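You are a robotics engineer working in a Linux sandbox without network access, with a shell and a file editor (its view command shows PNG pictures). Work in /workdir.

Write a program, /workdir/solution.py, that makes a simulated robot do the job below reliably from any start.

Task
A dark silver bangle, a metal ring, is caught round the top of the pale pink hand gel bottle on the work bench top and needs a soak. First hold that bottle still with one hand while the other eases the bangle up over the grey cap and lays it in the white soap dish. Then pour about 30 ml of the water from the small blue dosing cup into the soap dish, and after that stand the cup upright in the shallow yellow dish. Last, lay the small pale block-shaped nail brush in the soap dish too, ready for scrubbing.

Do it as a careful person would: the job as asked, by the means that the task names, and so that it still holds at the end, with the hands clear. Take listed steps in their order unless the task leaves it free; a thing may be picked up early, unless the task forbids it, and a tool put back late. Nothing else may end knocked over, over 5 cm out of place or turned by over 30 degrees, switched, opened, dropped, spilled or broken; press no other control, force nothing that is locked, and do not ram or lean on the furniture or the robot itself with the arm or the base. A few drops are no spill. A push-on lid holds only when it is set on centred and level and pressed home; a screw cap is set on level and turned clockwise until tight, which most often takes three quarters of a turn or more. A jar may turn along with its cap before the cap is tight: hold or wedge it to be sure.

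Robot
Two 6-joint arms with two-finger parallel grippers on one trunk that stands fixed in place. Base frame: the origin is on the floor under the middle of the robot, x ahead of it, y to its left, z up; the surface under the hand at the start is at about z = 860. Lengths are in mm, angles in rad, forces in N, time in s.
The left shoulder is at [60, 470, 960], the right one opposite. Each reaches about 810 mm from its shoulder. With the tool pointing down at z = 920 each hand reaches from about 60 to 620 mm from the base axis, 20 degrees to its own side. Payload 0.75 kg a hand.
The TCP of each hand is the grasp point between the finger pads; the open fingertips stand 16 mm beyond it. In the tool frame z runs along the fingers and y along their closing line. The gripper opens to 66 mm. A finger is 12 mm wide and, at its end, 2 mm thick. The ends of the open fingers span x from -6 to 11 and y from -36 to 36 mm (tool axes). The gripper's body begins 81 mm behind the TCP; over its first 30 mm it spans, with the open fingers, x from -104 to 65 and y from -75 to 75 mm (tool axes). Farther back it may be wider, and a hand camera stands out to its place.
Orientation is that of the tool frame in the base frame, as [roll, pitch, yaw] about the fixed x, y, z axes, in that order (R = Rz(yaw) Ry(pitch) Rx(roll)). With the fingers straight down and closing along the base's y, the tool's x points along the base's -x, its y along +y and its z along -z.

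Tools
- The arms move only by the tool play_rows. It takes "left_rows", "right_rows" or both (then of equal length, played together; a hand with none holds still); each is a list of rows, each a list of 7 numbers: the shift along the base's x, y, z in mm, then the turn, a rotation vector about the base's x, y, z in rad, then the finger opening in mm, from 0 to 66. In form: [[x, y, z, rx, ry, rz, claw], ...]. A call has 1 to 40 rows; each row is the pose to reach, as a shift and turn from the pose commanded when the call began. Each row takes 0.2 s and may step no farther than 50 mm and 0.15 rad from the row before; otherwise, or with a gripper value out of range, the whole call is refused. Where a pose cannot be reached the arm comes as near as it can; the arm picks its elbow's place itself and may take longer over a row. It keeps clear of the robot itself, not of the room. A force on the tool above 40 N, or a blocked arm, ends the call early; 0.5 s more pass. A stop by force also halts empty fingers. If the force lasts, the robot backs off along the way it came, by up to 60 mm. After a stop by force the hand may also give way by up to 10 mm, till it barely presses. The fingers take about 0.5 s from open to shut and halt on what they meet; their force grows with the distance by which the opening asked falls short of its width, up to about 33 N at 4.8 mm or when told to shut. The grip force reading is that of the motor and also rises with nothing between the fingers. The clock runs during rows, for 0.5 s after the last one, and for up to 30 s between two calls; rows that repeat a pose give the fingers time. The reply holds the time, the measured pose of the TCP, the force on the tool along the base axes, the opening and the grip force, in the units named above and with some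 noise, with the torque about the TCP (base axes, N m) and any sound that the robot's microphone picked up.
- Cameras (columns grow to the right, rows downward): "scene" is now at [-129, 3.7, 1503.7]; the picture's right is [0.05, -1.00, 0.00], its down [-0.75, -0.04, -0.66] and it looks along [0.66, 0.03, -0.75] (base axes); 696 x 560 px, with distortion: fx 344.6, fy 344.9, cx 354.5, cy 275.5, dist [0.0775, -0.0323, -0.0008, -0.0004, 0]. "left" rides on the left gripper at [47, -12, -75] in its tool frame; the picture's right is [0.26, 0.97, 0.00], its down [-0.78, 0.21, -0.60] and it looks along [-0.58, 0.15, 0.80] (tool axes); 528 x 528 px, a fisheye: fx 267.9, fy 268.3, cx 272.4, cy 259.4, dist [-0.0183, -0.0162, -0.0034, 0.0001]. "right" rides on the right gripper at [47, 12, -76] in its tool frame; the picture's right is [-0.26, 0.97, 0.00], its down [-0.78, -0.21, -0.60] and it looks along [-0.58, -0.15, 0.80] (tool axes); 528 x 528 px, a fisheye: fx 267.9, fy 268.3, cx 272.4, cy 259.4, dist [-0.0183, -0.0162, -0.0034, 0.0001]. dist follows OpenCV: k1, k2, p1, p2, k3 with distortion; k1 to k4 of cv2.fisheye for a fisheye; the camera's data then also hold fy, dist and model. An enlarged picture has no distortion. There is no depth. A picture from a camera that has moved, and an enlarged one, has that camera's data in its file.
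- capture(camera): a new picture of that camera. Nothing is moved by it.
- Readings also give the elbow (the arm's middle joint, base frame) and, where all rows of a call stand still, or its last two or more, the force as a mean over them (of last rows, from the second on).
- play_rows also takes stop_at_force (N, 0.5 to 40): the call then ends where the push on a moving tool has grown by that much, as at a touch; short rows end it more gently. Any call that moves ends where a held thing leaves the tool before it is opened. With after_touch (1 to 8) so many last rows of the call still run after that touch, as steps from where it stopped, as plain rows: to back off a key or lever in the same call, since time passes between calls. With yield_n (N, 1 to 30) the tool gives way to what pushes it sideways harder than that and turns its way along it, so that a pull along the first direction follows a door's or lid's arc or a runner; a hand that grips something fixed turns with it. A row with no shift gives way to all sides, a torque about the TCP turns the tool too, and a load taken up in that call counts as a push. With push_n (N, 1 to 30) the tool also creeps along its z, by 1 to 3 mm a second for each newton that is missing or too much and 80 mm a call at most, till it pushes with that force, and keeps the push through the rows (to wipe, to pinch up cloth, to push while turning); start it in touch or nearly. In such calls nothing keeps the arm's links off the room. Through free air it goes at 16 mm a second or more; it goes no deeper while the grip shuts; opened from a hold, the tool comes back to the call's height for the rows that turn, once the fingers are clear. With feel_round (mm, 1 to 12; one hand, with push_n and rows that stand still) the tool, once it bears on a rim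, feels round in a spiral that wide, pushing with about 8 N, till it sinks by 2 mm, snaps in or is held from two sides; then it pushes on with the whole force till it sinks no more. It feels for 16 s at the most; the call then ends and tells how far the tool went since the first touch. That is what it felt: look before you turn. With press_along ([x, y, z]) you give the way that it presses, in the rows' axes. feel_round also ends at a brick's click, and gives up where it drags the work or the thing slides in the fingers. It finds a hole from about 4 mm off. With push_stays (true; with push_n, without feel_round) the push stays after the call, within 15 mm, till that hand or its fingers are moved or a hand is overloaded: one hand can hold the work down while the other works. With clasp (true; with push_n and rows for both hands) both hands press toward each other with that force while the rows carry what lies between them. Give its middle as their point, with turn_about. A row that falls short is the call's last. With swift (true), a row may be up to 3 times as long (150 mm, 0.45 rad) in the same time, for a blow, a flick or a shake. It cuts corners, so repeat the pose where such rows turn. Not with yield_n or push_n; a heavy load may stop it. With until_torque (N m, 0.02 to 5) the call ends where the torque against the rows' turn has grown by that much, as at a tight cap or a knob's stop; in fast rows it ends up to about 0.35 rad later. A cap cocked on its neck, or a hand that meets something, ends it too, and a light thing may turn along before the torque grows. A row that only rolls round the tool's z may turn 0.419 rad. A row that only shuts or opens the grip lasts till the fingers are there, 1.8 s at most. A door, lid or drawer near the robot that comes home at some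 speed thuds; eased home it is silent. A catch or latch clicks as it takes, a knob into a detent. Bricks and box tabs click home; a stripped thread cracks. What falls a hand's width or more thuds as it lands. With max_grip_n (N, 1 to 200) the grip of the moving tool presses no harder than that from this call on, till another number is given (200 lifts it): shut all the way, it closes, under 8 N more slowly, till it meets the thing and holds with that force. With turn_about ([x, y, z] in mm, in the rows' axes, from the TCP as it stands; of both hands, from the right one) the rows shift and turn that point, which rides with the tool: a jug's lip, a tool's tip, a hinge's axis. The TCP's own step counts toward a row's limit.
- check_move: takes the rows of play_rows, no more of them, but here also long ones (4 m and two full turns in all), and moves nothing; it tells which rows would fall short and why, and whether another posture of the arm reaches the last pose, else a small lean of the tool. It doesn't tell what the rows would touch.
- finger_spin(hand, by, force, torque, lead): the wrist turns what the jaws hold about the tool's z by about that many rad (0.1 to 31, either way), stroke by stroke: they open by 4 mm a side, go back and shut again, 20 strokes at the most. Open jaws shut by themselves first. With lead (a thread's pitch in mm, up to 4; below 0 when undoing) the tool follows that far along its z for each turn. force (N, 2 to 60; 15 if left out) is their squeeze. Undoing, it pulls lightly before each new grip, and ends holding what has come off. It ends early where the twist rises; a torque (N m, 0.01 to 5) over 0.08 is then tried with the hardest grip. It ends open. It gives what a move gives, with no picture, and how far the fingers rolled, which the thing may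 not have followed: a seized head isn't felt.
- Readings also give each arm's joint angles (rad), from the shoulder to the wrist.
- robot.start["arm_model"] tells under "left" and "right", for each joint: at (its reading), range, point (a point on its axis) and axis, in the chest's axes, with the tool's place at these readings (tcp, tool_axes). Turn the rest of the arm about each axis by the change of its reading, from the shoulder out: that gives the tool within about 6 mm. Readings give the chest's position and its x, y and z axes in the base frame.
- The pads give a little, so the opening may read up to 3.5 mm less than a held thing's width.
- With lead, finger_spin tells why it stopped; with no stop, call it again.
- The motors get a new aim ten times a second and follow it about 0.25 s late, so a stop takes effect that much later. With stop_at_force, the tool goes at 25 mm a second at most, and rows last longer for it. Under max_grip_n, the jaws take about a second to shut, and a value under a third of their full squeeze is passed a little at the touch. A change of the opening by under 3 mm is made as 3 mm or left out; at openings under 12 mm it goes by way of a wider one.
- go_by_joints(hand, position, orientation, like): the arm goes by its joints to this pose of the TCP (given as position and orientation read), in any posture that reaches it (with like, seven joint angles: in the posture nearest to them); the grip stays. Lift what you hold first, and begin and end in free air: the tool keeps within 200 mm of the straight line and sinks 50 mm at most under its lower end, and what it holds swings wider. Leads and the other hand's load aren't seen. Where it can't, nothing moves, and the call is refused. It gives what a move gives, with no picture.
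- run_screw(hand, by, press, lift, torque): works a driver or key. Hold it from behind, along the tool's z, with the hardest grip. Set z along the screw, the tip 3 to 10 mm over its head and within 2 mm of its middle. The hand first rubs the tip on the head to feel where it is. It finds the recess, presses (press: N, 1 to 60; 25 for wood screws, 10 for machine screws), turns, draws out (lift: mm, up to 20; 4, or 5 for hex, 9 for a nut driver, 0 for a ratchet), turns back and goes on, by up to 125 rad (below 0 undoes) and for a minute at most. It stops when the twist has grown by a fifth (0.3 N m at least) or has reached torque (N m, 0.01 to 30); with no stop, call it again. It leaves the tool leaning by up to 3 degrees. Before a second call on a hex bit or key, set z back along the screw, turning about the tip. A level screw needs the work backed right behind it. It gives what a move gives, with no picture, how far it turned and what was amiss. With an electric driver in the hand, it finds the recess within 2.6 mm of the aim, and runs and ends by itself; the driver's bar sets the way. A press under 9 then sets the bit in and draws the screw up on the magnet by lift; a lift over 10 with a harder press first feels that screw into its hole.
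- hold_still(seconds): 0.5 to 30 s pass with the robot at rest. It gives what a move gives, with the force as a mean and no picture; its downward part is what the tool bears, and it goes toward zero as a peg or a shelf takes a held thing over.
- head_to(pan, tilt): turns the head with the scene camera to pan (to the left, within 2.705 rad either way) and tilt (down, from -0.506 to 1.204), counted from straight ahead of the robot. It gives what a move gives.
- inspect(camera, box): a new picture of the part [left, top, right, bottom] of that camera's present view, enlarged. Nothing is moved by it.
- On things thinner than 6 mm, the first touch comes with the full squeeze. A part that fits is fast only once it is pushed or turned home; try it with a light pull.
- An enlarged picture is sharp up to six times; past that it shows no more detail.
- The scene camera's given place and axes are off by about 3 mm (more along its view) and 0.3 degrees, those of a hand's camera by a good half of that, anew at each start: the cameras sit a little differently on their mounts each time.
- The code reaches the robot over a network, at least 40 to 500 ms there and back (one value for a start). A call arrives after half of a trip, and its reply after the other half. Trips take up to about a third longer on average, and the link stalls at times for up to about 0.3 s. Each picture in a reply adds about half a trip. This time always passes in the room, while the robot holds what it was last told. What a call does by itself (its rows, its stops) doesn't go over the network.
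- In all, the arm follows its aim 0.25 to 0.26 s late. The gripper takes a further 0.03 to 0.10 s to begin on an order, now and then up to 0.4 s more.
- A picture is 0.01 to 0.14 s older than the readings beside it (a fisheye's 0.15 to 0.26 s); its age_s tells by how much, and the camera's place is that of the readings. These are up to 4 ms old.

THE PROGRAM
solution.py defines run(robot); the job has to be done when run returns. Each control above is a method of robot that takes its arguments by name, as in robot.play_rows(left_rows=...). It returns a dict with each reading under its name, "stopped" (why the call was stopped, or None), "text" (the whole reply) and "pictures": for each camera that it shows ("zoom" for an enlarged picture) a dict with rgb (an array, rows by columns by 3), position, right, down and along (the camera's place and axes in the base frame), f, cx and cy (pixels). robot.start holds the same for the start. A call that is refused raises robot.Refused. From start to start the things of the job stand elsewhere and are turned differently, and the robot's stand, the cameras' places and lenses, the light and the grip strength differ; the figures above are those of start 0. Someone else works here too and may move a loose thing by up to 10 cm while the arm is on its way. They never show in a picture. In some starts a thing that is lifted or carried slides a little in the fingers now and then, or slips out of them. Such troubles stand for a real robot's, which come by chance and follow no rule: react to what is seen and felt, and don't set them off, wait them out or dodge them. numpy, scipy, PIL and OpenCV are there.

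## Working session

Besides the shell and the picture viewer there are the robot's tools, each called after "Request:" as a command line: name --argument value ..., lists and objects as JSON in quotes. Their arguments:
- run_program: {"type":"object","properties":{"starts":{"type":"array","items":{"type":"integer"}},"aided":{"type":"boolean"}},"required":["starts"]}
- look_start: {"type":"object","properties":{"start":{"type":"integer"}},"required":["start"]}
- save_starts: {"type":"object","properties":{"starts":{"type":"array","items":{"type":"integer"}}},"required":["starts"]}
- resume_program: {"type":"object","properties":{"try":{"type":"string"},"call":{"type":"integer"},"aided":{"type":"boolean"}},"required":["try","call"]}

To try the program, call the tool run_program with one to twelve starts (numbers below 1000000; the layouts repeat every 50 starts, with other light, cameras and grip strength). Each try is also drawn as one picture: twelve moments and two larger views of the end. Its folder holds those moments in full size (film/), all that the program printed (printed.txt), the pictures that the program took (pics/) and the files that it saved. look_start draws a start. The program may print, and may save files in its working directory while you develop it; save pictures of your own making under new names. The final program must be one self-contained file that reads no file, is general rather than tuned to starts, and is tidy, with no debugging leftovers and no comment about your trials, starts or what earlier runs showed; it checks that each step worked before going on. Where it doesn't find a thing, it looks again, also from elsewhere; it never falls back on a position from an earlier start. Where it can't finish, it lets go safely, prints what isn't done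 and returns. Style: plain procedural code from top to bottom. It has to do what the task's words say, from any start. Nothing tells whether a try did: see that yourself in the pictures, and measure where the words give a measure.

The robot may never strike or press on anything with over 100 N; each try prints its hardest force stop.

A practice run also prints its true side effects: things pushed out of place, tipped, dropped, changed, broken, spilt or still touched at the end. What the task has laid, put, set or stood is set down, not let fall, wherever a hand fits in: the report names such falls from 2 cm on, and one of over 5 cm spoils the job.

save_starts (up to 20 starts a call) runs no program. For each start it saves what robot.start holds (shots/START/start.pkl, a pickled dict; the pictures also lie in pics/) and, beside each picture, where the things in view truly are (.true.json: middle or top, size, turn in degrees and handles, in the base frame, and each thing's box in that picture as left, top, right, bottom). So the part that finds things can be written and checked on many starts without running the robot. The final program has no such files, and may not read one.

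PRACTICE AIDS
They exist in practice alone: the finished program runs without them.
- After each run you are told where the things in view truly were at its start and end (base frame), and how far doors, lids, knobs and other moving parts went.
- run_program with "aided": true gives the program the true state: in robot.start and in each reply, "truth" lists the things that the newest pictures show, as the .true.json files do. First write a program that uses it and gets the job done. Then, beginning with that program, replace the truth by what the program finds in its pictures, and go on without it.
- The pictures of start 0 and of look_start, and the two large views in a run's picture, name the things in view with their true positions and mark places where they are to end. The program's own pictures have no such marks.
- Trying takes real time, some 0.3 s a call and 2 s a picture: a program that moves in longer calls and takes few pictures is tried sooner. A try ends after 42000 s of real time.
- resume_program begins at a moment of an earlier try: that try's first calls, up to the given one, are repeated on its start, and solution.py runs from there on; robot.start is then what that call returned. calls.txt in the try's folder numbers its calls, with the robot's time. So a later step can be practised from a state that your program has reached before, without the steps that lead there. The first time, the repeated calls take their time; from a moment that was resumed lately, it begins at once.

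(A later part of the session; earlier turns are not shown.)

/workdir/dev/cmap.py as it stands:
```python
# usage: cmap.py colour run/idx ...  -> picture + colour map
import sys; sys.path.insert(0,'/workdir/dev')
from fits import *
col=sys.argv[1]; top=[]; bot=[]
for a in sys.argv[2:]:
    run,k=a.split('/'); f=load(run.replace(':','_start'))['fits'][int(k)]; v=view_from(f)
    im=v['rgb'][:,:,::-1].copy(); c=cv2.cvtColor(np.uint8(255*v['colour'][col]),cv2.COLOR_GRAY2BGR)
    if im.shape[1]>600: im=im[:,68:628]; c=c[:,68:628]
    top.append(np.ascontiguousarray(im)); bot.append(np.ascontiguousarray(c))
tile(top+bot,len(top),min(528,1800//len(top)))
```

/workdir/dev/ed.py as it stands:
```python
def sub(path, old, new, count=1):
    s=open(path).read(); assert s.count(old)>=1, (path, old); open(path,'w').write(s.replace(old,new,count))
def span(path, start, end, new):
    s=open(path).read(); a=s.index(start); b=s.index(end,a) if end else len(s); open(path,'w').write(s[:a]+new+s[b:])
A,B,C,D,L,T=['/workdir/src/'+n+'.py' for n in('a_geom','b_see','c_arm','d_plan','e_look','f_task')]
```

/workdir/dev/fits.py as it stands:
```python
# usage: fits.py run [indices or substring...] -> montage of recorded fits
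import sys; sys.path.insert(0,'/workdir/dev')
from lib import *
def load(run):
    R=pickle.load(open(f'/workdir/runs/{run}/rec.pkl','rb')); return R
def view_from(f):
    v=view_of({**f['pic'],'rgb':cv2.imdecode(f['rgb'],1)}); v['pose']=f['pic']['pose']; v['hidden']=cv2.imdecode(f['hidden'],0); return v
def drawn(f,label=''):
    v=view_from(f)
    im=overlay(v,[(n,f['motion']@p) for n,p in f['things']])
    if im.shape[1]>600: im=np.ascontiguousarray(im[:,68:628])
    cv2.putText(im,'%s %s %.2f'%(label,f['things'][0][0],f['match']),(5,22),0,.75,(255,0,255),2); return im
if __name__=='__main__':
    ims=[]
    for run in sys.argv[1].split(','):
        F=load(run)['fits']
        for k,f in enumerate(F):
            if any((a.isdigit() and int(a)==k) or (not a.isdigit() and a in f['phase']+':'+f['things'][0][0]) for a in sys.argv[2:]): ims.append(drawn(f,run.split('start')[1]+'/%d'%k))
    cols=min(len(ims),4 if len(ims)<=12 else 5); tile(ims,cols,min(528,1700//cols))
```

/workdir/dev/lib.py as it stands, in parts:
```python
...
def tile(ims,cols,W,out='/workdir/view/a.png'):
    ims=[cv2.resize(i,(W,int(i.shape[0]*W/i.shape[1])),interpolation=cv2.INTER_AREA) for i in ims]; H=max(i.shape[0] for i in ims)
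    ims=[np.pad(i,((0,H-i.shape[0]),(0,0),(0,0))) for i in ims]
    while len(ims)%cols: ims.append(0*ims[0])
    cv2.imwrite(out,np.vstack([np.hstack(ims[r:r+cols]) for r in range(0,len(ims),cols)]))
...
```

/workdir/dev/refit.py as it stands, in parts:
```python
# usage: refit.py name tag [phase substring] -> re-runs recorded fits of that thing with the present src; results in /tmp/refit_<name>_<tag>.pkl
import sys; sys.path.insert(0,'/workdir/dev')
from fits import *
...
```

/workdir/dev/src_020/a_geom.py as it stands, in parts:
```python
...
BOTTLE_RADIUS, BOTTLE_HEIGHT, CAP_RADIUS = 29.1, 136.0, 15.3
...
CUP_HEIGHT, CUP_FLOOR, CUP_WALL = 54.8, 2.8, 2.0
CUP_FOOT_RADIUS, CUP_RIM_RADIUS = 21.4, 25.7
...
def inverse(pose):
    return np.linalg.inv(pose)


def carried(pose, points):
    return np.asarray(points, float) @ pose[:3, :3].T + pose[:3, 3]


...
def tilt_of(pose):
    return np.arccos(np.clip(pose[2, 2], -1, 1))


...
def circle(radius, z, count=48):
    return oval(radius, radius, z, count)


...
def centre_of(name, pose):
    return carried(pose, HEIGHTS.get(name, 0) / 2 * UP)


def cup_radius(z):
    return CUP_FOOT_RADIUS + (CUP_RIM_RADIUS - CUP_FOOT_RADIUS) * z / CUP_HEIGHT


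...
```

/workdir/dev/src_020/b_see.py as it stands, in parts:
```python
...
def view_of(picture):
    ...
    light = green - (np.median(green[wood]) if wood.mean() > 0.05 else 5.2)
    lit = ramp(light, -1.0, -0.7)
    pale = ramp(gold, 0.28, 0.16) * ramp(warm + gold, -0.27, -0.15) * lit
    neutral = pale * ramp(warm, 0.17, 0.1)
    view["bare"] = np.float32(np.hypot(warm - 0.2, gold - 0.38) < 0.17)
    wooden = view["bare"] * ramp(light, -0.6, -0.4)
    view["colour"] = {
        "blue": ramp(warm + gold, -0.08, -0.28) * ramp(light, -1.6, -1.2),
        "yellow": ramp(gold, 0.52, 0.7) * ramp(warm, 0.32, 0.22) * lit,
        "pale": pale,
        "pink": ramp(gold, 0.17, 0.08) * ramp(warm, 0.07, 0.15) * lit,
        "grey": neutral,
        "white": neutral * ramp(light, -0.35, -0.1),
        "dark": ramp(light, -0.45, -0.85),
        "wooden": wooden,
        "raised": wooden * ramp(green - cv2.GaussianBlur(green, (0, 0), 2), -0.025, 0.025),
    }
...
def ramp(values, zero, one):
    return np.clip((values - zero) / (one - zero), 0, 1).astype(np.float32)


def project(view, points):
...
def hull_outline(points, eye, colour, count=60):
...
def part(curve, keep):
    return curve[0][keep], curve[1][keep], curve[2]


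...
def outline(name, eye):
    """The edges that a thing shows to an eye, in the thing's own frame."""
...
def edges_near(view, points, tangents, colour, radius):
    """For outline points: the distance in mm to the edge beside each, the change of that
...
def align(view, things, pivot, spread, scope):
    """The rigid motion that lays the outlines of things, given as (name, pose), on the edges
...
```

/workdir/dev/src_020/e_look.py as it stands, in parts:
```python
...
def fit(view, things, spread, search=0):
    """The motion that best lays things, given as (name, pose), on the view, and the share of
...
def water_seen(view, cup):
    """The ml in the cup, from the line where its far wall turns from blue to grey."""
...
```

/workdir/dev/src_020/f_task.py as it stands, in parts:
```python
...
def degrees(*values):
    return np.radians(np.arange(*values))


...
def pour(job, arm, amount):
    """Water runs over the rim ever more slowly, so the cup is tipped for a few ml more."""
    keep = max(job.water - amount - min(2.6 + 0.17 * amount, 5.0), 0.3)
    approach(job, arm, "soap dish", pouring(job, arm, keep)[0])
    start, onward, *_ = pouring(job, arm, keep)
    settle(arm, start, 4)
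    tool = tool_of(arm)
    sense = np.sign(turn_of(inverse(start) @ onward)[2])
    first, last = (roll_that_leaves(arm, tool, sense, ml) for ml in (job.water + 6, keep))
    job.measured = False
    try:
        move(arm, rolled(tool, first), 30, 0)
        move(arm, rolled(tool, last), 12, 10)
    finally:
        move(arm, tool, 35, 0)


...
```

```bash
cd /workdir; export OMP_NUM_THREADS=1 OPENBLAS_NUM_THREADS=1; python - <<'EOF'
import sys; sys.path.insert(0,'/workdir/dev')
from ed import *
sub(B,'''        "yellow": ramp(gold, 0.52, 0.7) * ramp(warm, 0.32, 0.22) * lit,''','''        "yellow": ramp(gold - 2 * warm, 0.12, 0.32) * ramp(gold, 0.2, 0.3) * lit,''')
EOF
python dev/cmap.py yellow 020:302/57 020:302/59 020:334/51 013:229/4 020:318/55 012:169/43; python dev/refit.py 'yellow dish' c1
```

```text
soak_bangle/seen_from_head                    n=11 med 0.62 (was 0.58) 0.59@011:114/4 0.59@011:108/4 0.60@011:137/4
pour_water/seen_from_head                     n=1 med 0.98 (was 0.98) 0.98@010:0/28
stand_cup/look                                n=66 med 0.98 (was 0.97) 0.48@020:302/59 0.67@012:152/41 0.75@012:169/43
stand_cup/seen_from_head                      n=9 med 0.57 (was 0.57) 0.49@011:138/46 0.49@011:137/45 0.51@011:140/45
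lay_brush/seen_from_head                      n=2 med 0.91 (was 0.91) 0.91@010:0/70 0.92@010:0/55
soak_bangle/seen_from_head/placed             n=27 med 0.67 (was 0.68) 0.57@012:190/4 0.57@013:229/4 0.61@012:173/4
stand_cup/seen_from_head/placed               n=25 med 0.67 (was 0.67) 0.56@020:318/55 0.58@013:220/42 0.58@012:173/45
seen_from_head/placed                         n=12 med 0.64 (was 0.64) 0.56@015:266/4 0.58@015:257/4 0.60@015:254/4
lay_brush/seen_from_head/placed               n=4 med 0.62 (was 0.62) 0.55@019:266/4 0.58@017:257/4 0.65@016:259/4
  moved 011:137/4 gle/survey/find/seen_from_head 0.51>0.60 [ 2.26 -1.13  0.  ] [ 5.31 -0.16  0.  ]
  moved 011:137/39 stand_cup/look 0.77>0.99 [ 3.79  9.45 -5.57] [ 1.89 10.11 -1.47]
  moved 012:152/41 stand_cup/look 0.77>0.67 [ 4.96 -6.   -3.43] [-2.06  1.37 -1.34]
  moved 020:302/57 stand_cup/look 0.79>0.99 [  6.99 -17.52 -17.98] [-2.02  0.7   2.32]
  moved 020:302/59 stand_cup/look 0.65>0.48 [-1.94  9.79 12.6 ] [3.82 2.63 6.28]
  moved 020:318/49 stand_cup/look 0.82>0.98 [-0.66  9.92  0.15] [0.63 0.79 0.31]
  moved 020:334/51 stand_cup/look 0.77>0.81 [ 5.42 -6.38 -2.19] [-0.17 -0.3  -0.41]
```

View /workdir/view/a.png

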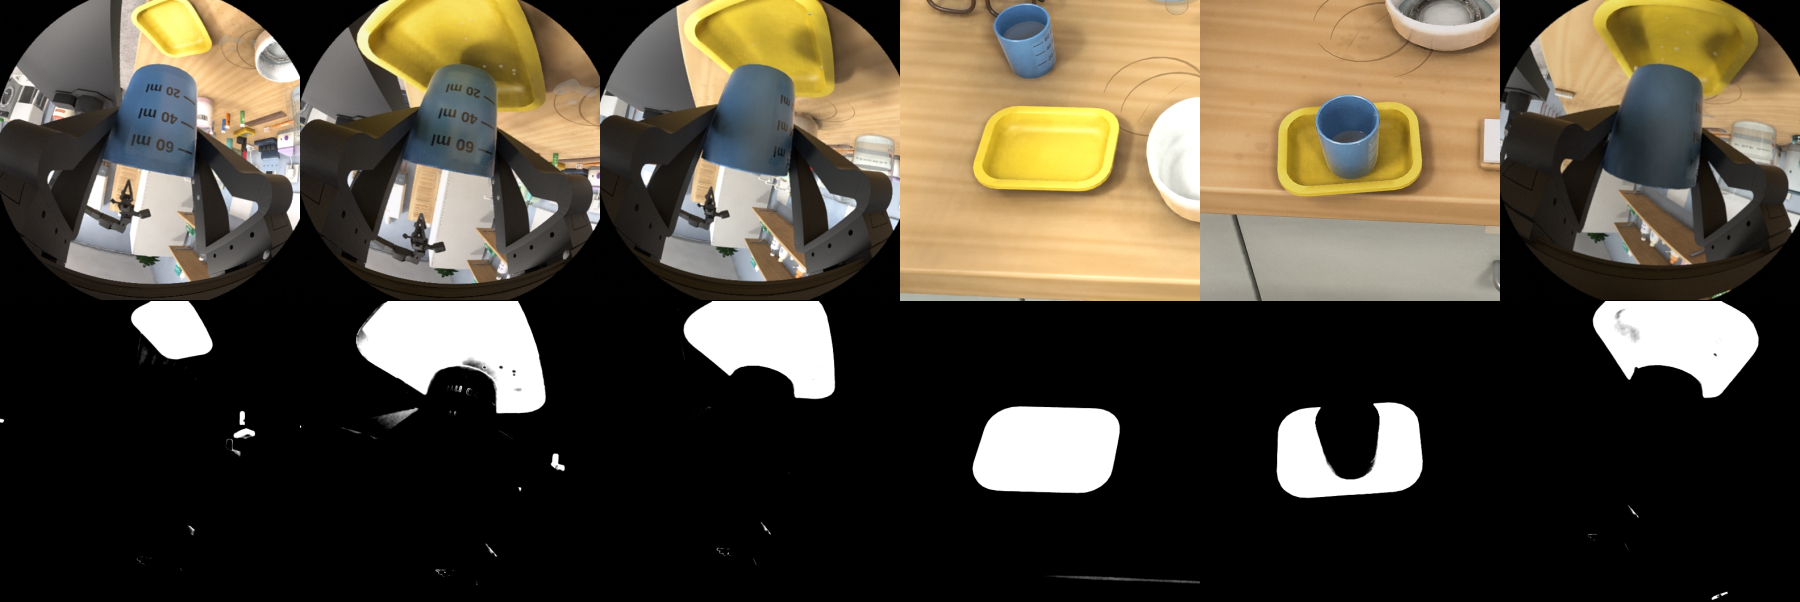

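```bash
cd /workdir; export OMP_NUM_THREADS=1 OPENBLAS_NUM_THREADS=1; cat > dev/why.py <<'EOF'
# usage: why.py run/idx ... -> refit, and draw each outline point by weight (size) and residual (colour)
import sys; sys.path.insert(0,'/workdir/dev')
from fits import *
ims=[]
for a in sys.argv[1:]:
    run,k=a.split('/'); f=load(run.replace(':','_start'))['fits'][int(k)]; v=view_from(f)
    m,s=fit(v,f['things'],f['spread'],f['search']); Z=[]; pix=[]
    for n,p in f['things']:
        p=m@p
        for P,T,c in outline(n,carried(inverse(p),v['pose'][:3,3])):
            if not len(P): continue
            P,T=carried(p,P),T@p[:3,:3].T; miss,sl,w,ins,px=edges_near(v,P,T,c,0.7); Z.append((project(v,P),miss/np.maximum(.6,px),ramp(w,.15,.55),ins))
    uv,left,w,ins=map(np.concatenate,zip(*Z)); ok=(uv>0).all(1)&(uv<v['hidden'].shape[::-1]).all(1)
    lo,hi=uv[ok].min(0),uv[ok].max(0); c=(lo+hi)/2; r=(hi-lo).max()*0.62; S=600/(2*r)
    M=np.array([[S,0,300-S*c[0]],[0,S,300-S*c[1]]]); im=cv2.warpAffine(v['rgb'][:,:,::-1],M,(600,600),flags=cv2.INTER_CUBIC)
    for (x,y),l,ww,i in zip(uv@M[:,:2].T+M[:,2],left,w,ins):
        col=(128,128,128) if not i else (255,0,255) if ww<0.6 else (0,0,255) if abs(l)>0.7 else (0,200,0)
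        if abs(x)<5000 and abs(y)<5000: cv2.circle(im,(int(x),int(y)),2,col,-1,cv2.LINE_AA)
    cv2.putText(im,'%s %.2f w%.2f r%.2f'%(a,s,w[ins].mean(),np.exp(-left[ins&(w>0)]**2).mean()),(5,22),0,.7,(255,0,0),2); ims.append(im)
tile(ims,min(len(ims),3),560)
EOF
python dev/why.py 020:302/59 020:302/62 020:334/3 020:302/17 020:318/55 020:305/8
```

```text
(no output)
```

View /workdir/view/a.png

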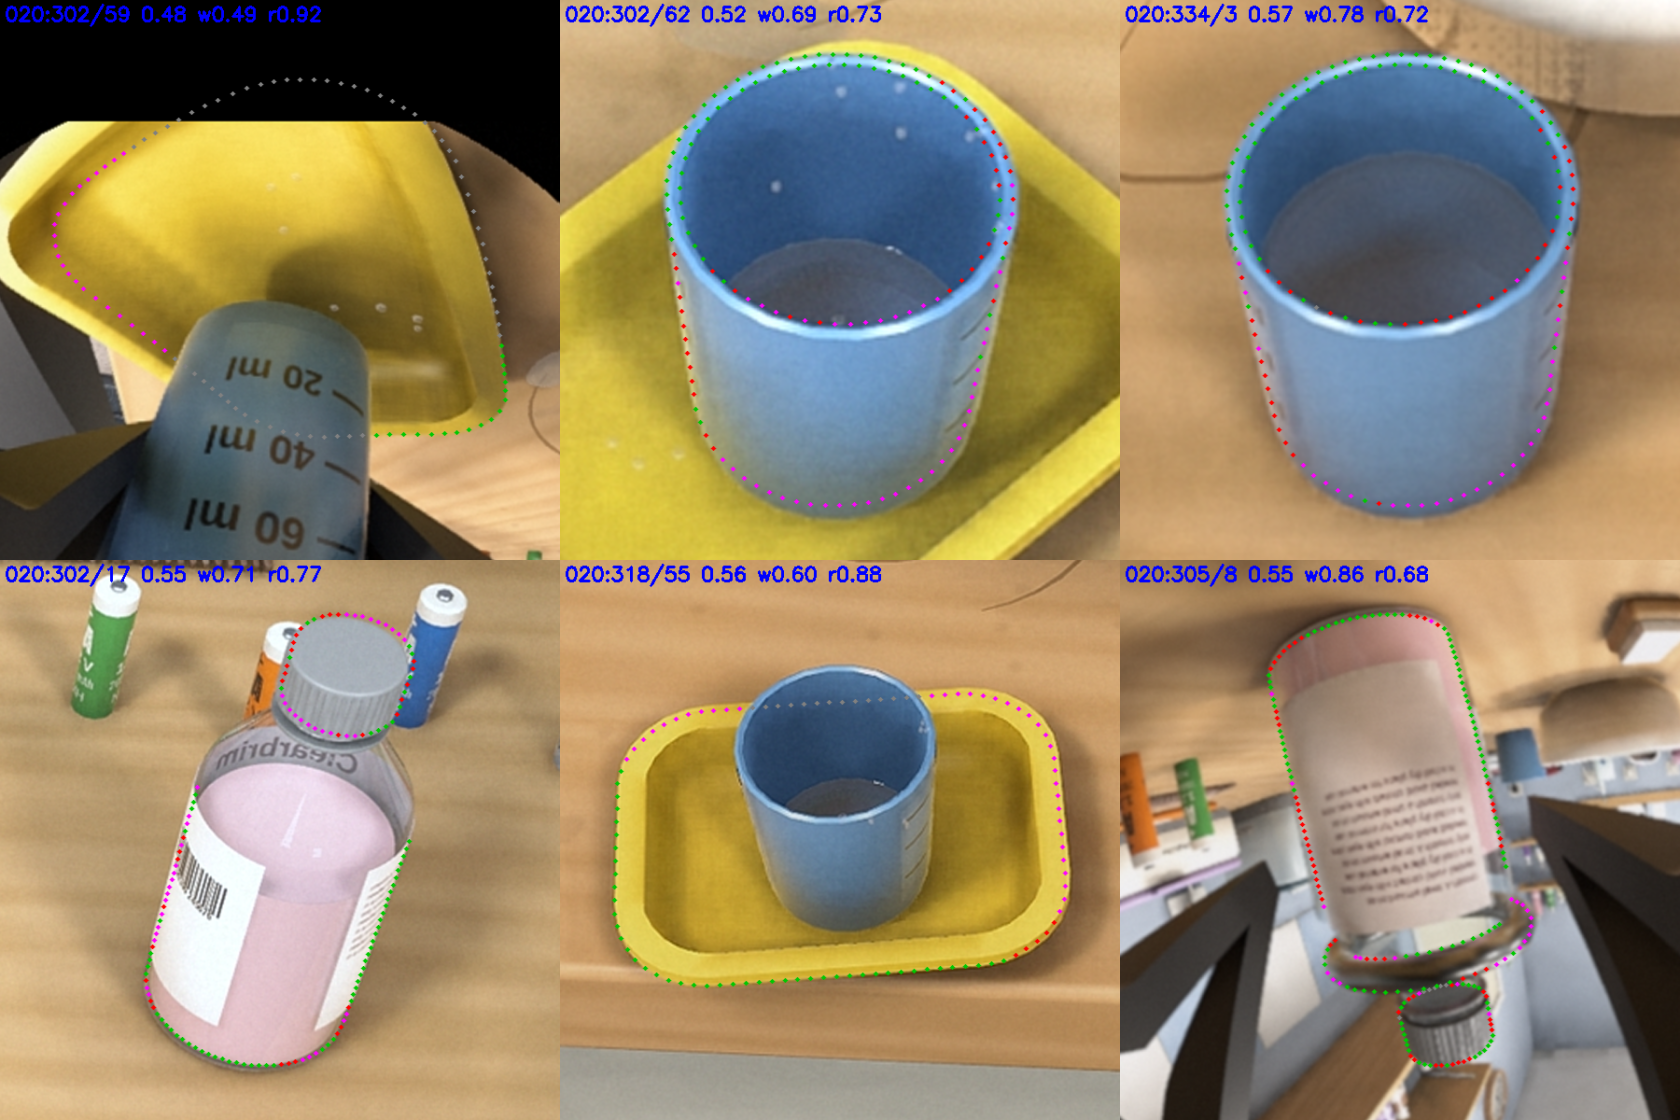

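```bash
cd /workdir; export OMP_NUM_THREADS=1 OPENBLAS_NUM_THREADS=1; cat > /tmp/cupvar.py <<'EOF'
import sys; sys.path.insert(0,'/workdir/dev')
import lib
from fits import *
F=[]
for p in sorted(glob.glob('/workdir/runs/0[12]*/rec.pkl')):
    run=p.split('/')[-2]; seen=set()
    for k,f in enumerate(load(run)['fits']):
        if f['things'][0][0]!='cup' or f['spread'] is None or 'unmoved' in f['phase'] or f['match']<0.45: continue
        kind='dish' if 'stand_cup' in f['phase'] else 'head' if 'seen_from_head' in f['phase'] else 'held' if 'held' in f['phase'] else 'hand' if 'look' in f['phase'] else None
        if kind is None or (kind in seen and kind!='hand') or run<'012' or (kind=='hand' and k%2): continue
        seen.add(kind); v=view_from(f); v['colour']={'blue':v['colour']['blue']}; F.append((kind,run+'/%d'%k,v,f['motion']@f['things'][0][1],f['spread']))
print(len(F))
O=lib.outline
def test(label,foot=0,ch=2,chz=3,rim=0,wall=2,top=0,innerz=0):
    def outline(name,eye):
        r=circle(CUP_RIM_RADIUS+rim,CUP_HEIGHT+top)
        solid=np.vstack([r,circle(cup_radius(chz)+foot,chz),circle(CUP_FOOT_RADIUS+foot-ch,0.3)])
        c=[hull_outline(solid,eye,'blue',90)]
        if eye[2]>CUP_HEIGHT+10: c.append(hull_outline(circle(CUP_RIM_RADIUS+rim-wall,CUP_HEIGHT+top+innerz),eye,None))
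        return c
    lib.outline=outline; R={}
    for kind,n,v,p,sp in F:
        m,s=max((align(v,[('cup',p)],centre_of('cup',p),sp,r) for r in(3,1.5)),key=lambda x:x[1]); R.setdefault(kind,[]).append(s)
    print('%-34s'%label,' | '.join('%s %.2f %.2f %.2f'%(k,*np.percentile(s,[0,10,50])) for k,s in R.items()),flush=True)
for a in eval(sys.argv[1]): test(str(a),**a)
EOF
python /tmp/cupvar.py "[{},dict(foot=.6),dict(foot=1.2),dict(ch=.5),dict(ch=.5,foot=.6),dict(rim=.4),dict(wall=2.6),dict(wall=1.5),dict(top=1),dict(top=-1),dict(top=2),dict(innerz=-1)]"
```

```text
129
{}                                 head 0.57 0.66 0.78 | hand 0.61 0.70 0.76 | held 0.85 0.87 0.89 | dish 0.52 0.60 0.70
{'foot': 0.6}                      head 0.63 0.71 0.81 | hand 0.60 0.69 0.74 | held 0.83 0.86 0.88 | dish 0.54 0.65 0.76
{'foot': 1.2}                      head 0.66 0.72 0.79 | hand 0.59 0.67 0.69 | held 0.82 0.83 0.85 | dish 0.59 0.68 0.73
{'ch': 0.5}                        head 0.57 0.66 0.83 | hand 0.60 0.72 0.83 | held 0.87 0.91 0.92 | dish 0.52 0.62 0.76
{'ch': 0.5, 'foot': 0.6}           head 0.71 0.78 0.89 | hand 0.59 0.72 0.80 | held 0.86 0.89 0.91 | dish 0.58 0.70 0.79
{'rim': 0.4}                       head 0.65 0.67 0.73 | hand 0.62 0.67 0.73 | held 0.82 0.83 0.85 | dish 0.60 0.64 0.71
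{'wall': 2.6}                      head 0.42 0.50 0.56 | hand 0.63 0.66 0.72 | held 0.73 0.77 0.81 | dish 0.41 0.45 0.49
{'wall': 1.5}                      head 0.63 0.64 0.69 | hand 0.62 0.69 0.77 | held 0.80 0.81 0.83 | dish 0.61 0.62 0.66
{'top': 1}                         head 0.61 0.69 0.82 | hand 0.61 0.71 0.81 | held 0.86 0.89 0.91 | dish 0.57 0.64 0.78
{'top': -1}                        head 0.55 0.64 0.75 | hand 0.62 0.66 0.73 | held 0.83 0.83 0.86 | dish 0.49 0.59 0.67
{'top': 2}                         head 0.72 0.79 0.89 | hand 0.60 0.72 0.82 | held 0.86 0.91 0.92 | dish 0.64 0.73 0.82
{'innerz': -1}                     head 0.55 0.62 0.68 | hand 0.51 0.57 0.66 | held 0.79 0.80 0.83 | dish 0.52 0.57 0.64
```

```bash
cd /workdir; export OMP_NUM_THREADS=1 OPENBLAS_NUM_THREADS=1; python - <<'EOF'
import json
for i in (0,5,9):
  for t in json.load(open(f'/workdir/shots/{i}/pics/000_scene.true.json'))['things']:
    if t['name'] in('dosing cup','coin dish'): print({k:v for k,v in t.items() if k!='box'})
EOF
python /tmp/cupvar.py "[dict(ch=0,foot=.3),dict(ch=0,foot=.6),dict(ch=.5,foot=.3,top=.5),dict(ch=.5,foot=.5,top=.5),dict(ch=.5,foot=.3,top=1),dict(ch=.5,foot=.5,rim=.15,wall=2.0),dict(ch=.5,foot=.5,wall=1.85),dict(ch=.5,foot=.5,wall=1.85,top=.4),dict(ch=0,foot=.3,wall=1.85,top=.4),dict(ch=0.5,foot=.3,wall=1.85,top=.4,rim=-.15)]"
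```

```text
{'name': 'dosing cup', 'centre': [464.0, 169.0, 888.0], 'size': [52.0, 51.0, 55.0], 'yaw': -3.0, 'tilt': 0, 'foot_top_z': [860.0, 915.0]}
{'name': 'coin dish', 'top': [331.0, 188.0, 863.0], 'size': [90.0, 60.0], 'yaw': -151.0}
{'name': 'coin dish', 'centre': [331.0, 188.0, 870.0], 'size': [110.0, 80.0, 20.0], 'yaw': -151.0, 'tilt': 0, 'foot_top_z': [860.0, 880.0]}
{'name': 'dosing cup', 'centre': [456.0, 210.0, 888.0], 'size': [52.0, 51.0, 55.0], 'yaw': 76.0, 'tilt': 0, 'foot_top_z': [860.0, 915.0]}
{'name': 'coin dish', 'top': [341.0, 206.0, 863.0], 'size': [90.0, 60.0], 'yaw': 34.0}
{'name': 'coin dish', 'centre': [341.0, 206.0, 870.0], 'size': [110.0, 80.0, 20.0], 'yaw': 34.0, 'tilt': 0, 'foot_top_z': [860.0, 880.0]}
{'name': 'dosing cup', 'centre': [431.0, 178.0, 888.0], 'size': [52.0, 51.0, 55.0], 'yaw': 113.0, 'tilt': 0, 'foot_top_z': [860.0, 915.0]}
{'name': 'coin dish', 'top': [321.0, 123.0, 863.0], 'size': [90.0, 60.0], 'yaw': 16.0}
{'name': 'coin dish', 'centre': [321.0, 123.0, 870.0], 'size': [110.0, 80.0, 20.0], 'yaw': 16.0, 'tilt': 0, 'foot_top_z': [860.0, 880.0]}
129
{'ch': 0, 'foot': 0.3}             head 0.69 0.78 0.87 | hand 0.60 0.72 0.82 | held 0.86 0.91 0.92 | dish 0.59 0.69 0.78
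{'ch': 0, 'foot': 0.6}             head 0.74 0.78 0.83 | hand 0.59 0.71 0.79 | held 0.85 0.88 0.91 | dish 0.60 0.70 0.76
{'ch': 0.5, 'foot': 0.3, 'top': 0.5} head 0.69 0.79 0.89 | hand 0.60 0.72 0.83 | held 0.87 0.91 0.93 | dish 0.60 0.70 0.80
{'ch': 0.5, 'foot': 0.5, 'top': 0.5} head 0.74 0.80 0.87 | hand 0.61 0.72 0.81 | held 0.86 0.90 0.92 | dish 0.61 0.72 0.80
{'ch': 0.5, 'foot': 0.3, 'top': 1} head 0.75 0.80 0.85 | hand 0.60 0.72 0.83 | held 0.87 0.91 0.93 | dish 0.64 0.72 0.79
{'ch': 0.5, 'foot': 0.5, 'rim': 0.15, 'wall': 2.0} head 0.79 0.82 0.91 | hand 0.60 0.72 0.80 | held 0.87 0.90 0.92 | dish 0.68 0.76 0.84
{'ch': 0.5, 'foot': 0.5, 'wall': 1.85} head 0.74 0.80 0.90 | hand 0.60 0.72 0.80 | held 0.86 0.89 0.91 | dish 0.65 0.75 0.82
{'ch': 0.5, 'foot': 0.5, 'wall': 1.85, 'top': 0.4} head 0.78 0.82 0.88 | hand 0.59 0.73 0.82 | held 0.86 0.89 0.91 | dish 0.67 0.75 0.80
{'ch': 0, 'foot': 0.3, 'wall': 1.85, 'top': 0.4} head 0.76 0.78 0.84 | hand 0.60 0.71 0.82 | held 0.85 0.89 0.91 | dish 0.68 0.74 0.78
{'ch': 0.5, 'foot': 0.3, 'wall': 1.85, 'top': 0.4, 'rim': -0.15} head 0.63 0.73 0.88 | hand 0.60 0.73 0.82 | held 0.86 0.90 0.92 | dish 0.54 0.65 0.77
```

```bash
cd /workdir; export OMP_NUM_THREADS=1 OPENBLAS_NUM_THREADS=1; grep -n -E 'cup_radius|CUP_WALL|CUP_FOOT|CUP_RIM' src/*.py | cut -c1-150; cat > /tmp/botvar.py <<'EOF'
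import sys; sys.path.insert(0,'/workdir/dev')
import lib
from fits import *
F=[]
for p in sorted(glob.glob('/workdir/runs/0[12]*/rec.pkl')):
    run=p.split('/')[-2]; seen=set()
    if run<'012': continue
    for k,f in enumerate(load(run)['fits']):
        if f['things'][0][0]!='bottle' or f['spread'] is None or 'unmoved' in f['phase'] or f['match']<0.45: continue
        kind=('head' if k==0 else 'bare') if 'seen_from_head' in f['phase'] else 'hand' if 'look' in f['phase'] else None
        if kind is None or (kind in seen and kind!='hand'): continue
        seen.add(kind); v=view_from(f); v['colour']={'dark':v['colour']['dark']}; F.append((kind,run+'/%d'%k,v,[(n,f['motion']@p) for n,p in f['things']],f['spread']))
print(len(F))
O=lib.outline
def test(label,foot=27,footz=.3,fz=2.5,r=BOTTLE_RADIUS,cap=CAP_RADIUS,lo=120.5,hi=BOTTLE_HEIGHT-.3,top=79):
    def outline(name,eye):
        if name!='bottle': return O(name,eye)
        c=np.vstack([circle(cap,lo),circle(cap,hi)])
        body=hull_outline(np.vstack([circle(foot,footz),circle(r,fz),circle(r,80)]),eye,None,130)
        return [hull_outline(c,eye,None,50),part(body,body[0][:,2]<top)]
    lib.outline=outline; R={}
    for kind,n,v,th,sp in F:
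        m,s=max((align(v,th,centre_of(*th[0]),sp,r) for r in(3,1.5)),key=lambda x:x[1]); R.setdefault(kind,[]).append(s)
    print('%-34s'%label,' | '.join('%s %.2f %.2f %.2f'%(k,*np.percentile(s,[0,10,50])) for k,s in R.items()),flush=True)
for a in eval(sys.argv[1]): test(str(a),**a)
EOF
python /tmp/botvar.py "[{},dict(foot=28.5),dict(foot=25.5),dict(fz=5),dict(r=29.4),dict(r=28.8),dict(cap=15.6),dict(cap=15.0),dict(lo=119.5),dict(lo=121.5),dict(hi=136.5),dict(hi=135),dict(top=72)]"
```

```text
src/a_geom.py:20:CUP_HEIGHT, CUP_FLOOR, CUP_WALL = 54.8, 2.8, 2.0
src/a_geom.py:21:CUP_FOOT_RADIUS, CUP_RIM_RADIUS = 21.4, 25.7
src/a_geom.py:136:def cup_radius(z):
src/a_geom.py:137:    return CUP_FOOT_RADIUS + (CUP_RIM_RADIUS - CUP_FOOT_RADIUS) * z / CUP_HEIGHT
src/b_see.py:193:        rim = circle(CUP_RIM_RADIUS, CUP_HEIGHT)
src/b_see.py:194:        solid = np.vstack([rim, circle(cup_radius(3), 3), circle(CUP_FOOT_RADIUS - 2, 0.3)])
src/b_see.py:197:            curves.append(hull_outline(circle(CUP_RIM_RADIUS - CUP_WALL, CUP_HEIGHT), eye, None))
src/d_plan.py:24:    "cup": surface([(0, 0), (CUP_FOOT_RADIUS, 0), (CUP_RIM_RADIUS, CUP_HEIGHT)]),
src/e_look.py:288:    inside = np.hypot(*points[:, :2].T) < cup_radius(points[:, 2]) - CUP_WALL
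src/e_look.py:300:    rim = carried(cup, circle(CUP_RIM_RADIUS - CUP_WALL, CUP_HEIGHT, 120))
src/e_look.py:307:    wall = np.array([z * UP + (cup_radius(z) - CUP_WALL) * heading(bearing(-eye) + angle)
src/e_look.py:311:    wall = carried(cup, wall[np.hypot(*at_rim[:, :2].T) < CUP_RIM_RADIUS - CUP_WALL - 1.5])
147
{}                                 head 0.57 0.67 0.79 | hand 0.51 0.60 0.69 | bare 0.55 0.65 0.79
{'foot': 28.5}                     head 0.63 0.68 0.72 | hand 0.50 0.59 0.70 | bare 0.56 0.66 0.72
{'foot': 25.5}                     head 0.57 0.67 0.79 | hand 0.50 0.60 0.68 | bare 0.55 0.66 0.79
{'fz': 5}                          head 0.59 0.67 0.77 | hand 0.51 0.59 0.68 | bare 0.59 0.62 0.78
{'r': 29.4}                        head 0.64 0.69 0.83 | hand 0.52 0.57 0.67 | bare 0.56 0.68 0.83
{'r': 28.8}                        head 0.53 0.63 0.72 | hand 0.52 0.60 0.69 | bare 0.57 0.60 0.72
{'cap': 15.6}                      head 0.58 0.69 0.76 | hand 0.52 0.60 0.66 | bare 0.53 0.66 0.76
{'cap': 15.0}                      head 0.53 0.65 0.75 | hand 0.50 0.59 0.69 | bare 0.57 0.60 0.77
{'lo': 119.5}                      head 0.54 0.63 0.73 | hand 0.55 0.60 0.68 | bare 0.56 0.62 0.76
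{'lo': 121.5}                      head 0.51 0.66 0.74 | hand 0.53 0.58 0.69 | bare 0.54 0.65 0.75
{'hi': 136.5}                      head 0.57 0.70 0.76 | hand 0.50 0.59 0.67 | bare 0.53 0.67 0.76
{'hi': 135}                        head 0.57 0.62 0.75 | hand 0.50 0.59 0.69 | bare 0.57 0.61 0.76
{'top': 72}                        head 0.57 0.68 0.79 | hand 0.51 0.60 0.69 | bare 0.54 0.65 0.78
```

```bash
cd /workdir; export OMP_NUM_THREADS=1 OPENBLAS_NUM_THREADS=1; cat > /tmp/water_cmp.py <<'EOF'
import sys; sys.path.insert(0,'/workdir/dev')
from fits import *
def one(p):
    run=p.split('/')[-2]; o=[]
    for k,f in enumerate(load(run)['fits']):
        if f['phase'].endswith(('measure_standing_water','measure_held_water')):
            v=view_from(f); m,s=fit(v,f['things'],f['spread'],f['search']); o.append(water_seen(v,m@f['things'][0][1]))
    return run,o
from multiprocessing import Pool
R=[r for r in Pool(2).map(one,[p for p in sorted(glob.glob('/workdir/runs/0[12]*/rec.pkl')) if p.split('/')[-2]>'012']) if len(r[1])>1]
print(' '.join('%s:%.1f/%.1f'%(r[9:],o[0],o[-1]) for r,o in R)); print('full %.2f+-%.2f left %.2f'%(np.mean([o[0] for r,o in R]),np.std([o[0] for r,o in R]),np.mean([o[-1] for r,o in R])))
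EOF
python /tmp/water_cmp.py; python - <<'EOF'
import sys; sys.path.insert(0,'/workdir/dev')
from ed import *
sub(A,'''CUP_HEIGHT, CUP_FLOOR, CUP_WALL = 54.8, 2.8, 2.0
CUP_FOOT_RADIUS, CUP_RIM_RADIUS = 21.4, 25.7
''','''CUP_HEIGHT, CUP_FLOOR = 54.8, 2.8
CUP_FOOT_RADIUS, CUP_RIM_RADIUS, CUP_MOUTH_RADIUS = 21.9, 25.85, 23.8
''')
sub(A,'''def cup_radius(z):
    return CUP_FOOT_RADIUS + (CUP_RIM_RADIUS - CUP_FOOT_RADIUS) * z / CUP_HEIGHT
''','''def cup_bore(z):
    """The cup's inner radius at a height."""
    return CUP_MOUTH_RADIUS - 0.081 * (CUP_HEIGHT - z)
''')
sub(B,'''        rim = circle(CUP_RIM_RADIUS, CUP_HEIGHT)
        solid = np.vstack([rim, circle(cup_radius(3), 3), circle(CUP_FOOT_RADIUS - 2, 0.3)])
''','''        solid = np.vstack([circle(CUP_RIM_RADIUS, CUP_HEIGHT), circle(CUP_FOOT_RADIUS, 1)])
''')
sub(B,'circle(CUP_RIM_RADIUS - CUP_WALL, CUP_HEIGHT)','circle(CUP_MOUTH_RADIUS, CUP_HEIGHT)')
sub(L,'cup_radius(points[:, 2]) - CUP_WALL','cup_bore(points[:, 2])')
sub(L,'circle(CUP_RIM_RADIUS - CUP_WALL, CUP_HEIGHT, 120)','circle(CUP_MOUTH_RADIUS, CUP_HEIGHT, 120)')
sub(L,'(cup_radius(z) - CUP_WALL) * heading','cup_bore(z) * heading')
sub(L,'CUP_RIM_RADIUS - CUP_WALL - 1.5','CUP_MOUTH_RADIUS - 1.5')
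sub(T,'keep = max(job.water - amount - min(2.6 + 0.17 * amount, 5.0), 0.3)','keep = max(job.water - amount - 5, 0.3)')
EOF
python /tmp/water_cmp.py; python dev/refit.py cup c1
```

```text
152:44.4/15.3 156:44.1/12.8 158:44.1/14.6 163:44.4/12.3 164:44.2/14.1 169:44.1/12.6 173:44.1/12.7 181:44.4/16.1 190:44.1/13.8 198:44.4/15.0 200:44.1/14.5 211:44.4/12.9 220:44.1/14.5 302:44.2/16.6 305:44.4/14.2 311:44.4/13.7 316:44.1/11.7 318:43.8/14.2 322:44.2/14.5 325:44.7/15.4 329:44.2/14.1 333:44.2/16.3 334:44.1/16.1 342:44.4/16.6 347:44.4/14.7
full 44.21+-0.18 left 14.37
152:44.4/13.9 156:44.1/11.3 158:44.1/12.9 163:44.4/11.0 164:44.1/12.5 169:43.8/11.1 173:44.1/11.0 181:44.4/14.6 190:44.1/12.1 198:44.7/13.3 200:44.1/13.1 211:44.4/11.5 220:44.4/13.0 302:44.3/14.8 305:44.4/12.5 311:44.4/12.2 316:44.1/10.0 318:44.1/12.7 322:44.4/12.8 325:44.6/13.9 329:44.1/12.5 333:44.4/14.6 334:44.7/14.5 342:44.4/15.0 347:44.4/13.2
full 44.32+-0.21 left 12.80
soak_bangle/seen_from_head                    n=11 med 0.90 (was 0.79) 0.72@010:0/21 0.75@011:137/3 0.78@011:101/3
pour_water/seen_from_head                     n=8 med 0.88 (was 0.78) 0.72@010:0/27 0.74@011:137/26 0.78@011:101/25
pour_water                                    n=1 med 0.87 (was 0.82) 0.87@010:0/30
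pour_water/take_cup/look                      n=94 med 0.77 (was 0.75) 0.59@011:138/31 0.61@011:101/29 0.62@012:163/29
pour_water/take_cup/check_load                n=1 med 0.90 (was 0.79) 0.90@010:0/33
pour_water/pour/look/check_load               n=2 med 0.90 (was 0.81) 0.89@010:0/36 0.91@010:0/34
pour_water/measure_held_water                 n=36 med 0.92 (was 0.89) 0.86@013:211/38 0.88@020:311/44 0.88@012:181/44
stand_cup/look/check_load                     n=2 med 0.89 (was 0.76) 0.83@010:0/41 0.95@010:0/39
stand_cup/seen_from_head                      n=9 med 0.80 (was 0.66) 0.55@011:137/44 0.62@011:138/45 0.75@010:0/46
lay_brush/seen_from_head                      n=2 med 0.77 (was 0.79) 0.77@010:0/54 0.78@010:0/69
pour_water/measure_standing_water             n=33 med 0.89 (was 0.78) 0.75@011:137/29 0.77@011:101/28 0.78@020:334/38
soak_bangle/seen_from_head/placed             n=26 med 0.89 (was 0.79) 0.78@020:334/3 0.81@020:318/3 0.81@020:311/3
pour_water/seen_from_head/placed              n=25 med 0.89 (was 0.78) 0.78@020:334/35 0.81@020:311/32 0.82@020:302/33
stand_cup/seen_from_head/placed               n=25 med 0.83 (was 0.70) 0.67@020:302/62 0.73@020:334/54 0.75@013:200/46
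pour_water/seen_from_above/placed             n=2 med 0.82 (was 0.80) 0.68@013:220/20 0.96@013:220/23
seen_from_head/placed                         n=12 med 0.90 (was 0.74) 0.79@015:257/3 0.82@015:254/3 0.86@015:252/3
lay_brush/seen_from_head/placed               n=4 med 0.90 (was 0.76) 0.79@017:257/3 0.89@018:260/3 0.91@016:259/3
  moved 010:0/38 pour_water/measure_held_water 0.91>0.93 [ 0.29 -3.23  1.15] [ 4.71 -1.55 -2.82]
  moved 011:101/30 pour_water/take_cup/look 0.70>0.78 [-2.1  15.78  1.35] [ 0.88 12.02  0.29]
  moved 011:101/36 pour_water/measure_held_water 0.91>0.94 [ 0.01 -3.72  3.43] [ 4.69 -1.9  -0.74]
  moved 011:108/36 pour_water/measure_held_water 0.89>0.91 [-3.3  -0.35  4.8 ] [1.86 1.76 0.58]
  moved 011:113/39 pour_water/measure_held_water 0.90>0.95 [-14.92  -9.24  16.32] [-8.54 -6.86 12.27]
  moved 011:114/38 pour_water/measure_held_water 0.91>0.94 [-2.09  5.9   4.36] [ 3.97  8.32 -0.05]
  moved 011:137/31 pour_water/take_cup/look 0.75>0.81 [-5.34 -6.44  4.81] [-3.4  -9.13  4.01]
  moved 011:137/37 pour_water/measure_held_water 0.85>0.91 [-10.83  -5.17  11.6 ] [-4.35 -2.79  7.51]
  moved 011:138/31 pour_water/take_cup/look 0.57>0.59 [  0.62 -13.77   0.  ] [  1.34 -16.42  -2.77]
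  moved 011:138/38 pour_water/measure_held_water 0.88>0.91 [-11.25   0.67   5.28] [-5.68  2.95  0.02]
  moved 011:140/31 pour_water/take_cup/look 0.74>0.81 [ 4.35 18.21 -2.68] [ 6.92 15.12 -3.48]
  moved 011:140/37 pour_water/measure_held_water 0.86>0.89 [-8.28 -4.84  5.19] [-2.86 -2.59  0.02]
  moved 012:152/29 pour_water/take_cup/look 0.72>0.70 [ 0.08  0.59 -6.31] [ 2.97 -0.77 -9.19]
  moved 012:152/30 pour_water/take_cup/look 0.73>0.78 [-1.1   1.31  1.53] [1.93 0.36 0.69]
  moved 012:152/37 pour_water/measure_held_water 0.92>0.95 [-6.37 -5.94  7.69] [-1.29 -4.    3.54]
  moved 012:156/37 pour_water/measure_held_water 0.87>0.90 [-9.83 -6.49 13.99] [-4.85 -4.5   9.42]
  moved 012:158/30 pour_water/take_cup/look 0.61>0.77 [ 6.66 -1.29 -8.7 ] [ 0.09  0.49 -1.88]
  moved 012:158/38 pour_water/measure_held_water 0.88>0.91 [ 0.89 -4.94  2.54] [ 6.54 -2.78 -2.02]
  moved 012:163/37 pour_water/measure_held_water 0.90>0.95 [-3.38 -4.13  3.37] [ 2.2  -2.04 -0.14]
  moved 012:164/38 pour_water/measure_held_water 0.91>0.94 [-3.87 -4.09  5.37] [ 2.72 -1.59  0.52]
  moved 012:169/39 pour_water/measure_held_water 0.91>0.95 [-5.3   2.46  5.25] [0.66 4.84 0.88]
  moved 012:173/37 pour_water/measure_held_water 0.90>0.93 [-10.19  -2.37  17.73] [-5.12 -0.31 13.06]
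  moved 012:181/39 pour_water/measure_held_water 0.89>0.93 [-4.66 -3.87  6.06] [ 1.44 -1.5   1.  ]
  moved 012:181/44 pour_water/measure_held_water 0.88>0.88 [-6.42 -4.28  8.32] [-0.86 -2.04  3.2 ]
  moved 012:190/39 pour_water/measure_held_water 0.89>0.92 [-5.17 -2.97  6.42] [-0.5  -1.1   2.25]
  moved 012:198/30 pour_water/take_cup/look 0.71>0.71 [-1.5   3.39 -7.86] [  0.52   1.23 -10.6 ]
  moved 012:198/38 pour_water/measure_held_water 0.91>0.94 [-7.1  -3.59  4.86] [-2.43 -1.71  0.6 ]
  moved 013:200/30 pour_water/take_cup/look 0.77>0.76 [ 6.14  3.2  -0.96] [ 7.46  0.9  -3.04]
  moved 013:200/38 pour_water/measure_held_water 0.88>0.91 [-0.99 -1.81  0.94] [ 4.08  0.24 -3.74]
  moved 013:211/38 pour_water/measure_held_water 0.85>0.86 [-5.25 -3.69  2.22] [-0.54 -1.87 -2.2 ]
  moved 013:220/27 pour_water/take_cup/look 0.71>0.76 [-0.2   4.65  1.73] [0.99 1.84 0.91]
  moved 013:220/34 pour_water/measure_held_water 0.91>0.94 [-10.63  -0.97  11.38] [-5.59  1.04  6.74]
  moved 020:302/38 pour_water/take_cup/look 0.68>0.69 [ 1.56  5.55 -0.35] [ 3.05  2.42 -1.75]
  moved 020:302/45 pour_water/measure_held_water 0.90>0.92 [-10.82  -1.46   9.76] [-6.09  0.46  5.38]
  moved 020:302/50 pour_water/measure_held_water 0.89>0.91 [-11.03  -3.17  10.72] [-6.03 -1.15  6.09]
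  moved 020:302/55 pour_water/measure_held_water 0.89>0.92 [-10.31  -5.1    8.98] [-5.53 -3.24  4.58]
  moved 020:305/37 pour_water/take_cup/look 0.61>0.67 [ 3.47 -1.72 -7.24] [ 1.89  0.19 -5.42]
  moved 020:305/45 pour_water/measure_held_water 0.89>0.91 [-4.32 -2.97  3.17] [ 0.38 -1.09 -1.16]
  moved 020:311/44 pour_water/measure_held_water 0.86>0.88 [-5.3  -2.9   1.52] [-0.47 -0.99 -2.94]
  moved 020:316/37 pour_water/take_cup/look 0.59>0.73 [ 7.93 -4.04 -9.19] [ 3.42 -1.31 -3.26]
  moved 020:316/45 pour_water/measure_held_water 0.90>0.92 [-2.96 -3.63  3.94] [ 1.72 -1.83 -0.25]
  moved 020:318/47 pour_water/measure_held_water 0.91>0.93 [-12.7    1.76  12.63] [-6.88  4.24  7.21]
  moved 020:322/37 pour_water/take_cup/look 0.73>0.70 [-0.57 -1.62 -2.75] [ 1.62 -3.69 -5.29]
  moved 020:322/45 pour_water/measure_held_water 0.89>0.93 [-9.35 -1.69  8.8 ] [-4.58  0.26  4.41]
  moved 020:325/44 pour_water/measure_held_water 0.89>0.91 [-8.25 -3.21  3.89] [-4.12 -1.52  0.03]
  moved 020:329/37 pour_water/take_cup/look 0.73>0.72 [ 3.7  11.3  -2.02] [ 5.77  9.65 -4.11]
  moved 020:329/45 pour_water/measure_held_water 0.89>0.91 [-3.62 -1.94  0.73] [ 1.53  0.08 -3.54]
  moved 020:333/44 pour_water/measure_held_water 0.88>0.91 [-6.64 -1.67  6.72] [-1.83  0.28  2.36]
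  moved 020:334/47 pour_water/measure_held_water 0.89>0.91 [-8.14 -4.15 10.23] [-3.65 -2.33  6.19]
  moved 020:342/38 pour_water/take_cup/look 0.68>0.71 [-2.79  4.29 -1.2 ] [-0.64  1.28 -2.6 ]
  moved 020:342/39 pour_water/take_cup/look 0.74>0.79 [-0.4   0.57  0.09] [ 2.2  -3.54 -0.52]
  moved 020:342/45 pour_water/measure_held_water 0.89>0.92 [-8.31 -3.03  8.51] [-3.61 -1.15  4.24]
  moved 020:347/38 pour_water/take_cup/look 0.74>0.72 [ 0.23  2.15 -2.48] [ 2.14  0.56 -4.3 ]
  moved 020:347/46 pour_water/measure_held_water 0.92>0.94 [-6.37 -4.49  5.01] [-1.32 -2.48  0.32]
```

```bash
cd /workdir; export OMP_NUM_THREADS=1 OPENBLAS_NUM_THREADS=1; cat > /tmp/water_cmp2.py <<'EOF'
import sys,re; sys.path.insert(0,'/workdir/dev')
from fits import *
def one(p):
    run=p.split('/')[-2]; held=stand=None; tilt=0
    for k,f in enumerate(load(run)['fits']):
        if f['phase'].endswith('measure_held_water'):
            v=view_from(f); m,s=fit(v,f['things'],f['spread'],f['search']); held=water_seen(v,m@f['things'][0][1]); tilt=(np.degrees(tilt_of(m@f['things'][0][1])),np.degrees(tilt_of(f['motion']@f['things'][0][1])),np.degrees(tilt_of(f['things'][0][1])))
        if 'stand_cup' in f['phase'] and f['phase'].endswith('placed') and f['things'][0][0]=='cup' and stand is None:
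            v=view_from(f); m,s=fit(v,f['things'],f['spread'],f['search']); stand=water_seen(v,m@f['things'][0][1])
    old=re.findall(r'WATER ([\d.]+)',open(p.replace('rec.pkl','log.txt')).read())
    return run,(float(old[-1]),held,stand,*tilt) if held and stand is not None else None
from multiprocessing import Pool
R=[r for r in Pool(2).map(one,[p for p in sorted(glob.glob('/workdir/runs/0[12]*/rec.pkl')) if p.split('/')[-2]>'012']) if r[1]]
for r,o in R: print(r,'old %.1f new %.1f standing %.1f   tilt new %.1f old %.1f guess %.1f'%o)
a=np.array([o for r,o in R if o[2]>0]); print(a.mean(0),(a[:,0]-a[:,2]).std(),(a[:,1]-a[:,2]).std())
EOF
python /tmp/water_cmp2.py
```

```text
012_start152 old 15.3 new 13.9 standing 13.8   tilt new 20.0 old 19.5 guess 20.0
012_start156 old 12.8 new 11.3 standing 11.3   tilt new 21.3 old 20.8 guess 21.1
012_start158 old 14.6 new 12.9 standing 13.0   tilt new 22.2 old 21.7 guess 20.6
012_start163 old 12.3 new 11.0 standing 11.2   tilt new 21.7 old 21.2 guess 20.6
012_start164 old 14.1 new 12.5 standing 0.0   tilt new 22.1 old 21.7 guess 19.8
012_start169 old 12.6 new 11.1 standing 10.7   tilt new 21.9 old 21.5 guess 20.4
012_start173 old 12.7 new 11.0 standing 11.3   tilt new 23.6 old 23.3 guess 20.7
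012_start181 old 16.1 new 14.6 standing 14.9   tilt new 22.5 old 21.9 guess 21.2
012_start190 old 13.8 new 12.1 standing 12.3   tilt new 21.9 old 21.5 guess 20.8
012_start198 old 15.0 new 13.3 standing 14.1   tilt new 21.1 old 20.5 guess 21.1
013_start200 old 14.5 new 13.1 standing 13.5   tilt new 21.3 old 20.9 guess 21.2
013_start211 old 12.9 new 11.5 standing 11.9   tilt new 19.7 old 19.3 guess 20.9
013_start220 old 14.5 new 13.0 standing 13.0   tilt new 22.4 old 22.0 guess 21.1
020_start302 old 16.6 new 14.8 standing 15.1   tilt new 21.4 old 20.8 guess 21.1
020_start305 old 14.2 new 12.5 standing 13.1   tilt new 22.6 old 22.0 guess 21.0
020_start311 old 13.7 new 12.2 standing 12.7   tilt new 21.6 old 21.0 guess 20.8
020_start316 old 11.7 new 10.0 standing 10.4   tilt new 20.8 old 20.2 guess 21.2
020_start318 old 14.2 new 12.7 standing 13.1   tilt new 23.1 old 22.4 guess 21.1
020_start322 old 14.5 new 12.8 standing 13.4   tilt new 21.7 old 21.2 guess 21.0
020_start325 old 15.4 new 13.9 standing 14.0   tilt new 22.7 old 22.3 guess 20.9
020_start329 old 14.1 new 12.5 standing 12.7   tilt new 20.5 old 20.0 guess 20.2
020_start333 old 16.3 new 14.6 standing 15.1   tilt new 21.7 old 21.2 guess 21.4
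020_start334 old 16.1 new 14.5 standing 14.5   tilt new 20.1 old 19.7 guess 20.4
020_start342 old 16.6 new 15.0 standing 15.2   tilt new 21.8 old 21.4 guess 20.9
020_start347 old 14.7 new 13.2 standing 13.9   tilt new 20.9 old 20.3 guess 20.9
[14.38 12.82 13.09 21.61 21.1  20.85] 0.26108233399361896 0.2719596619500766
```

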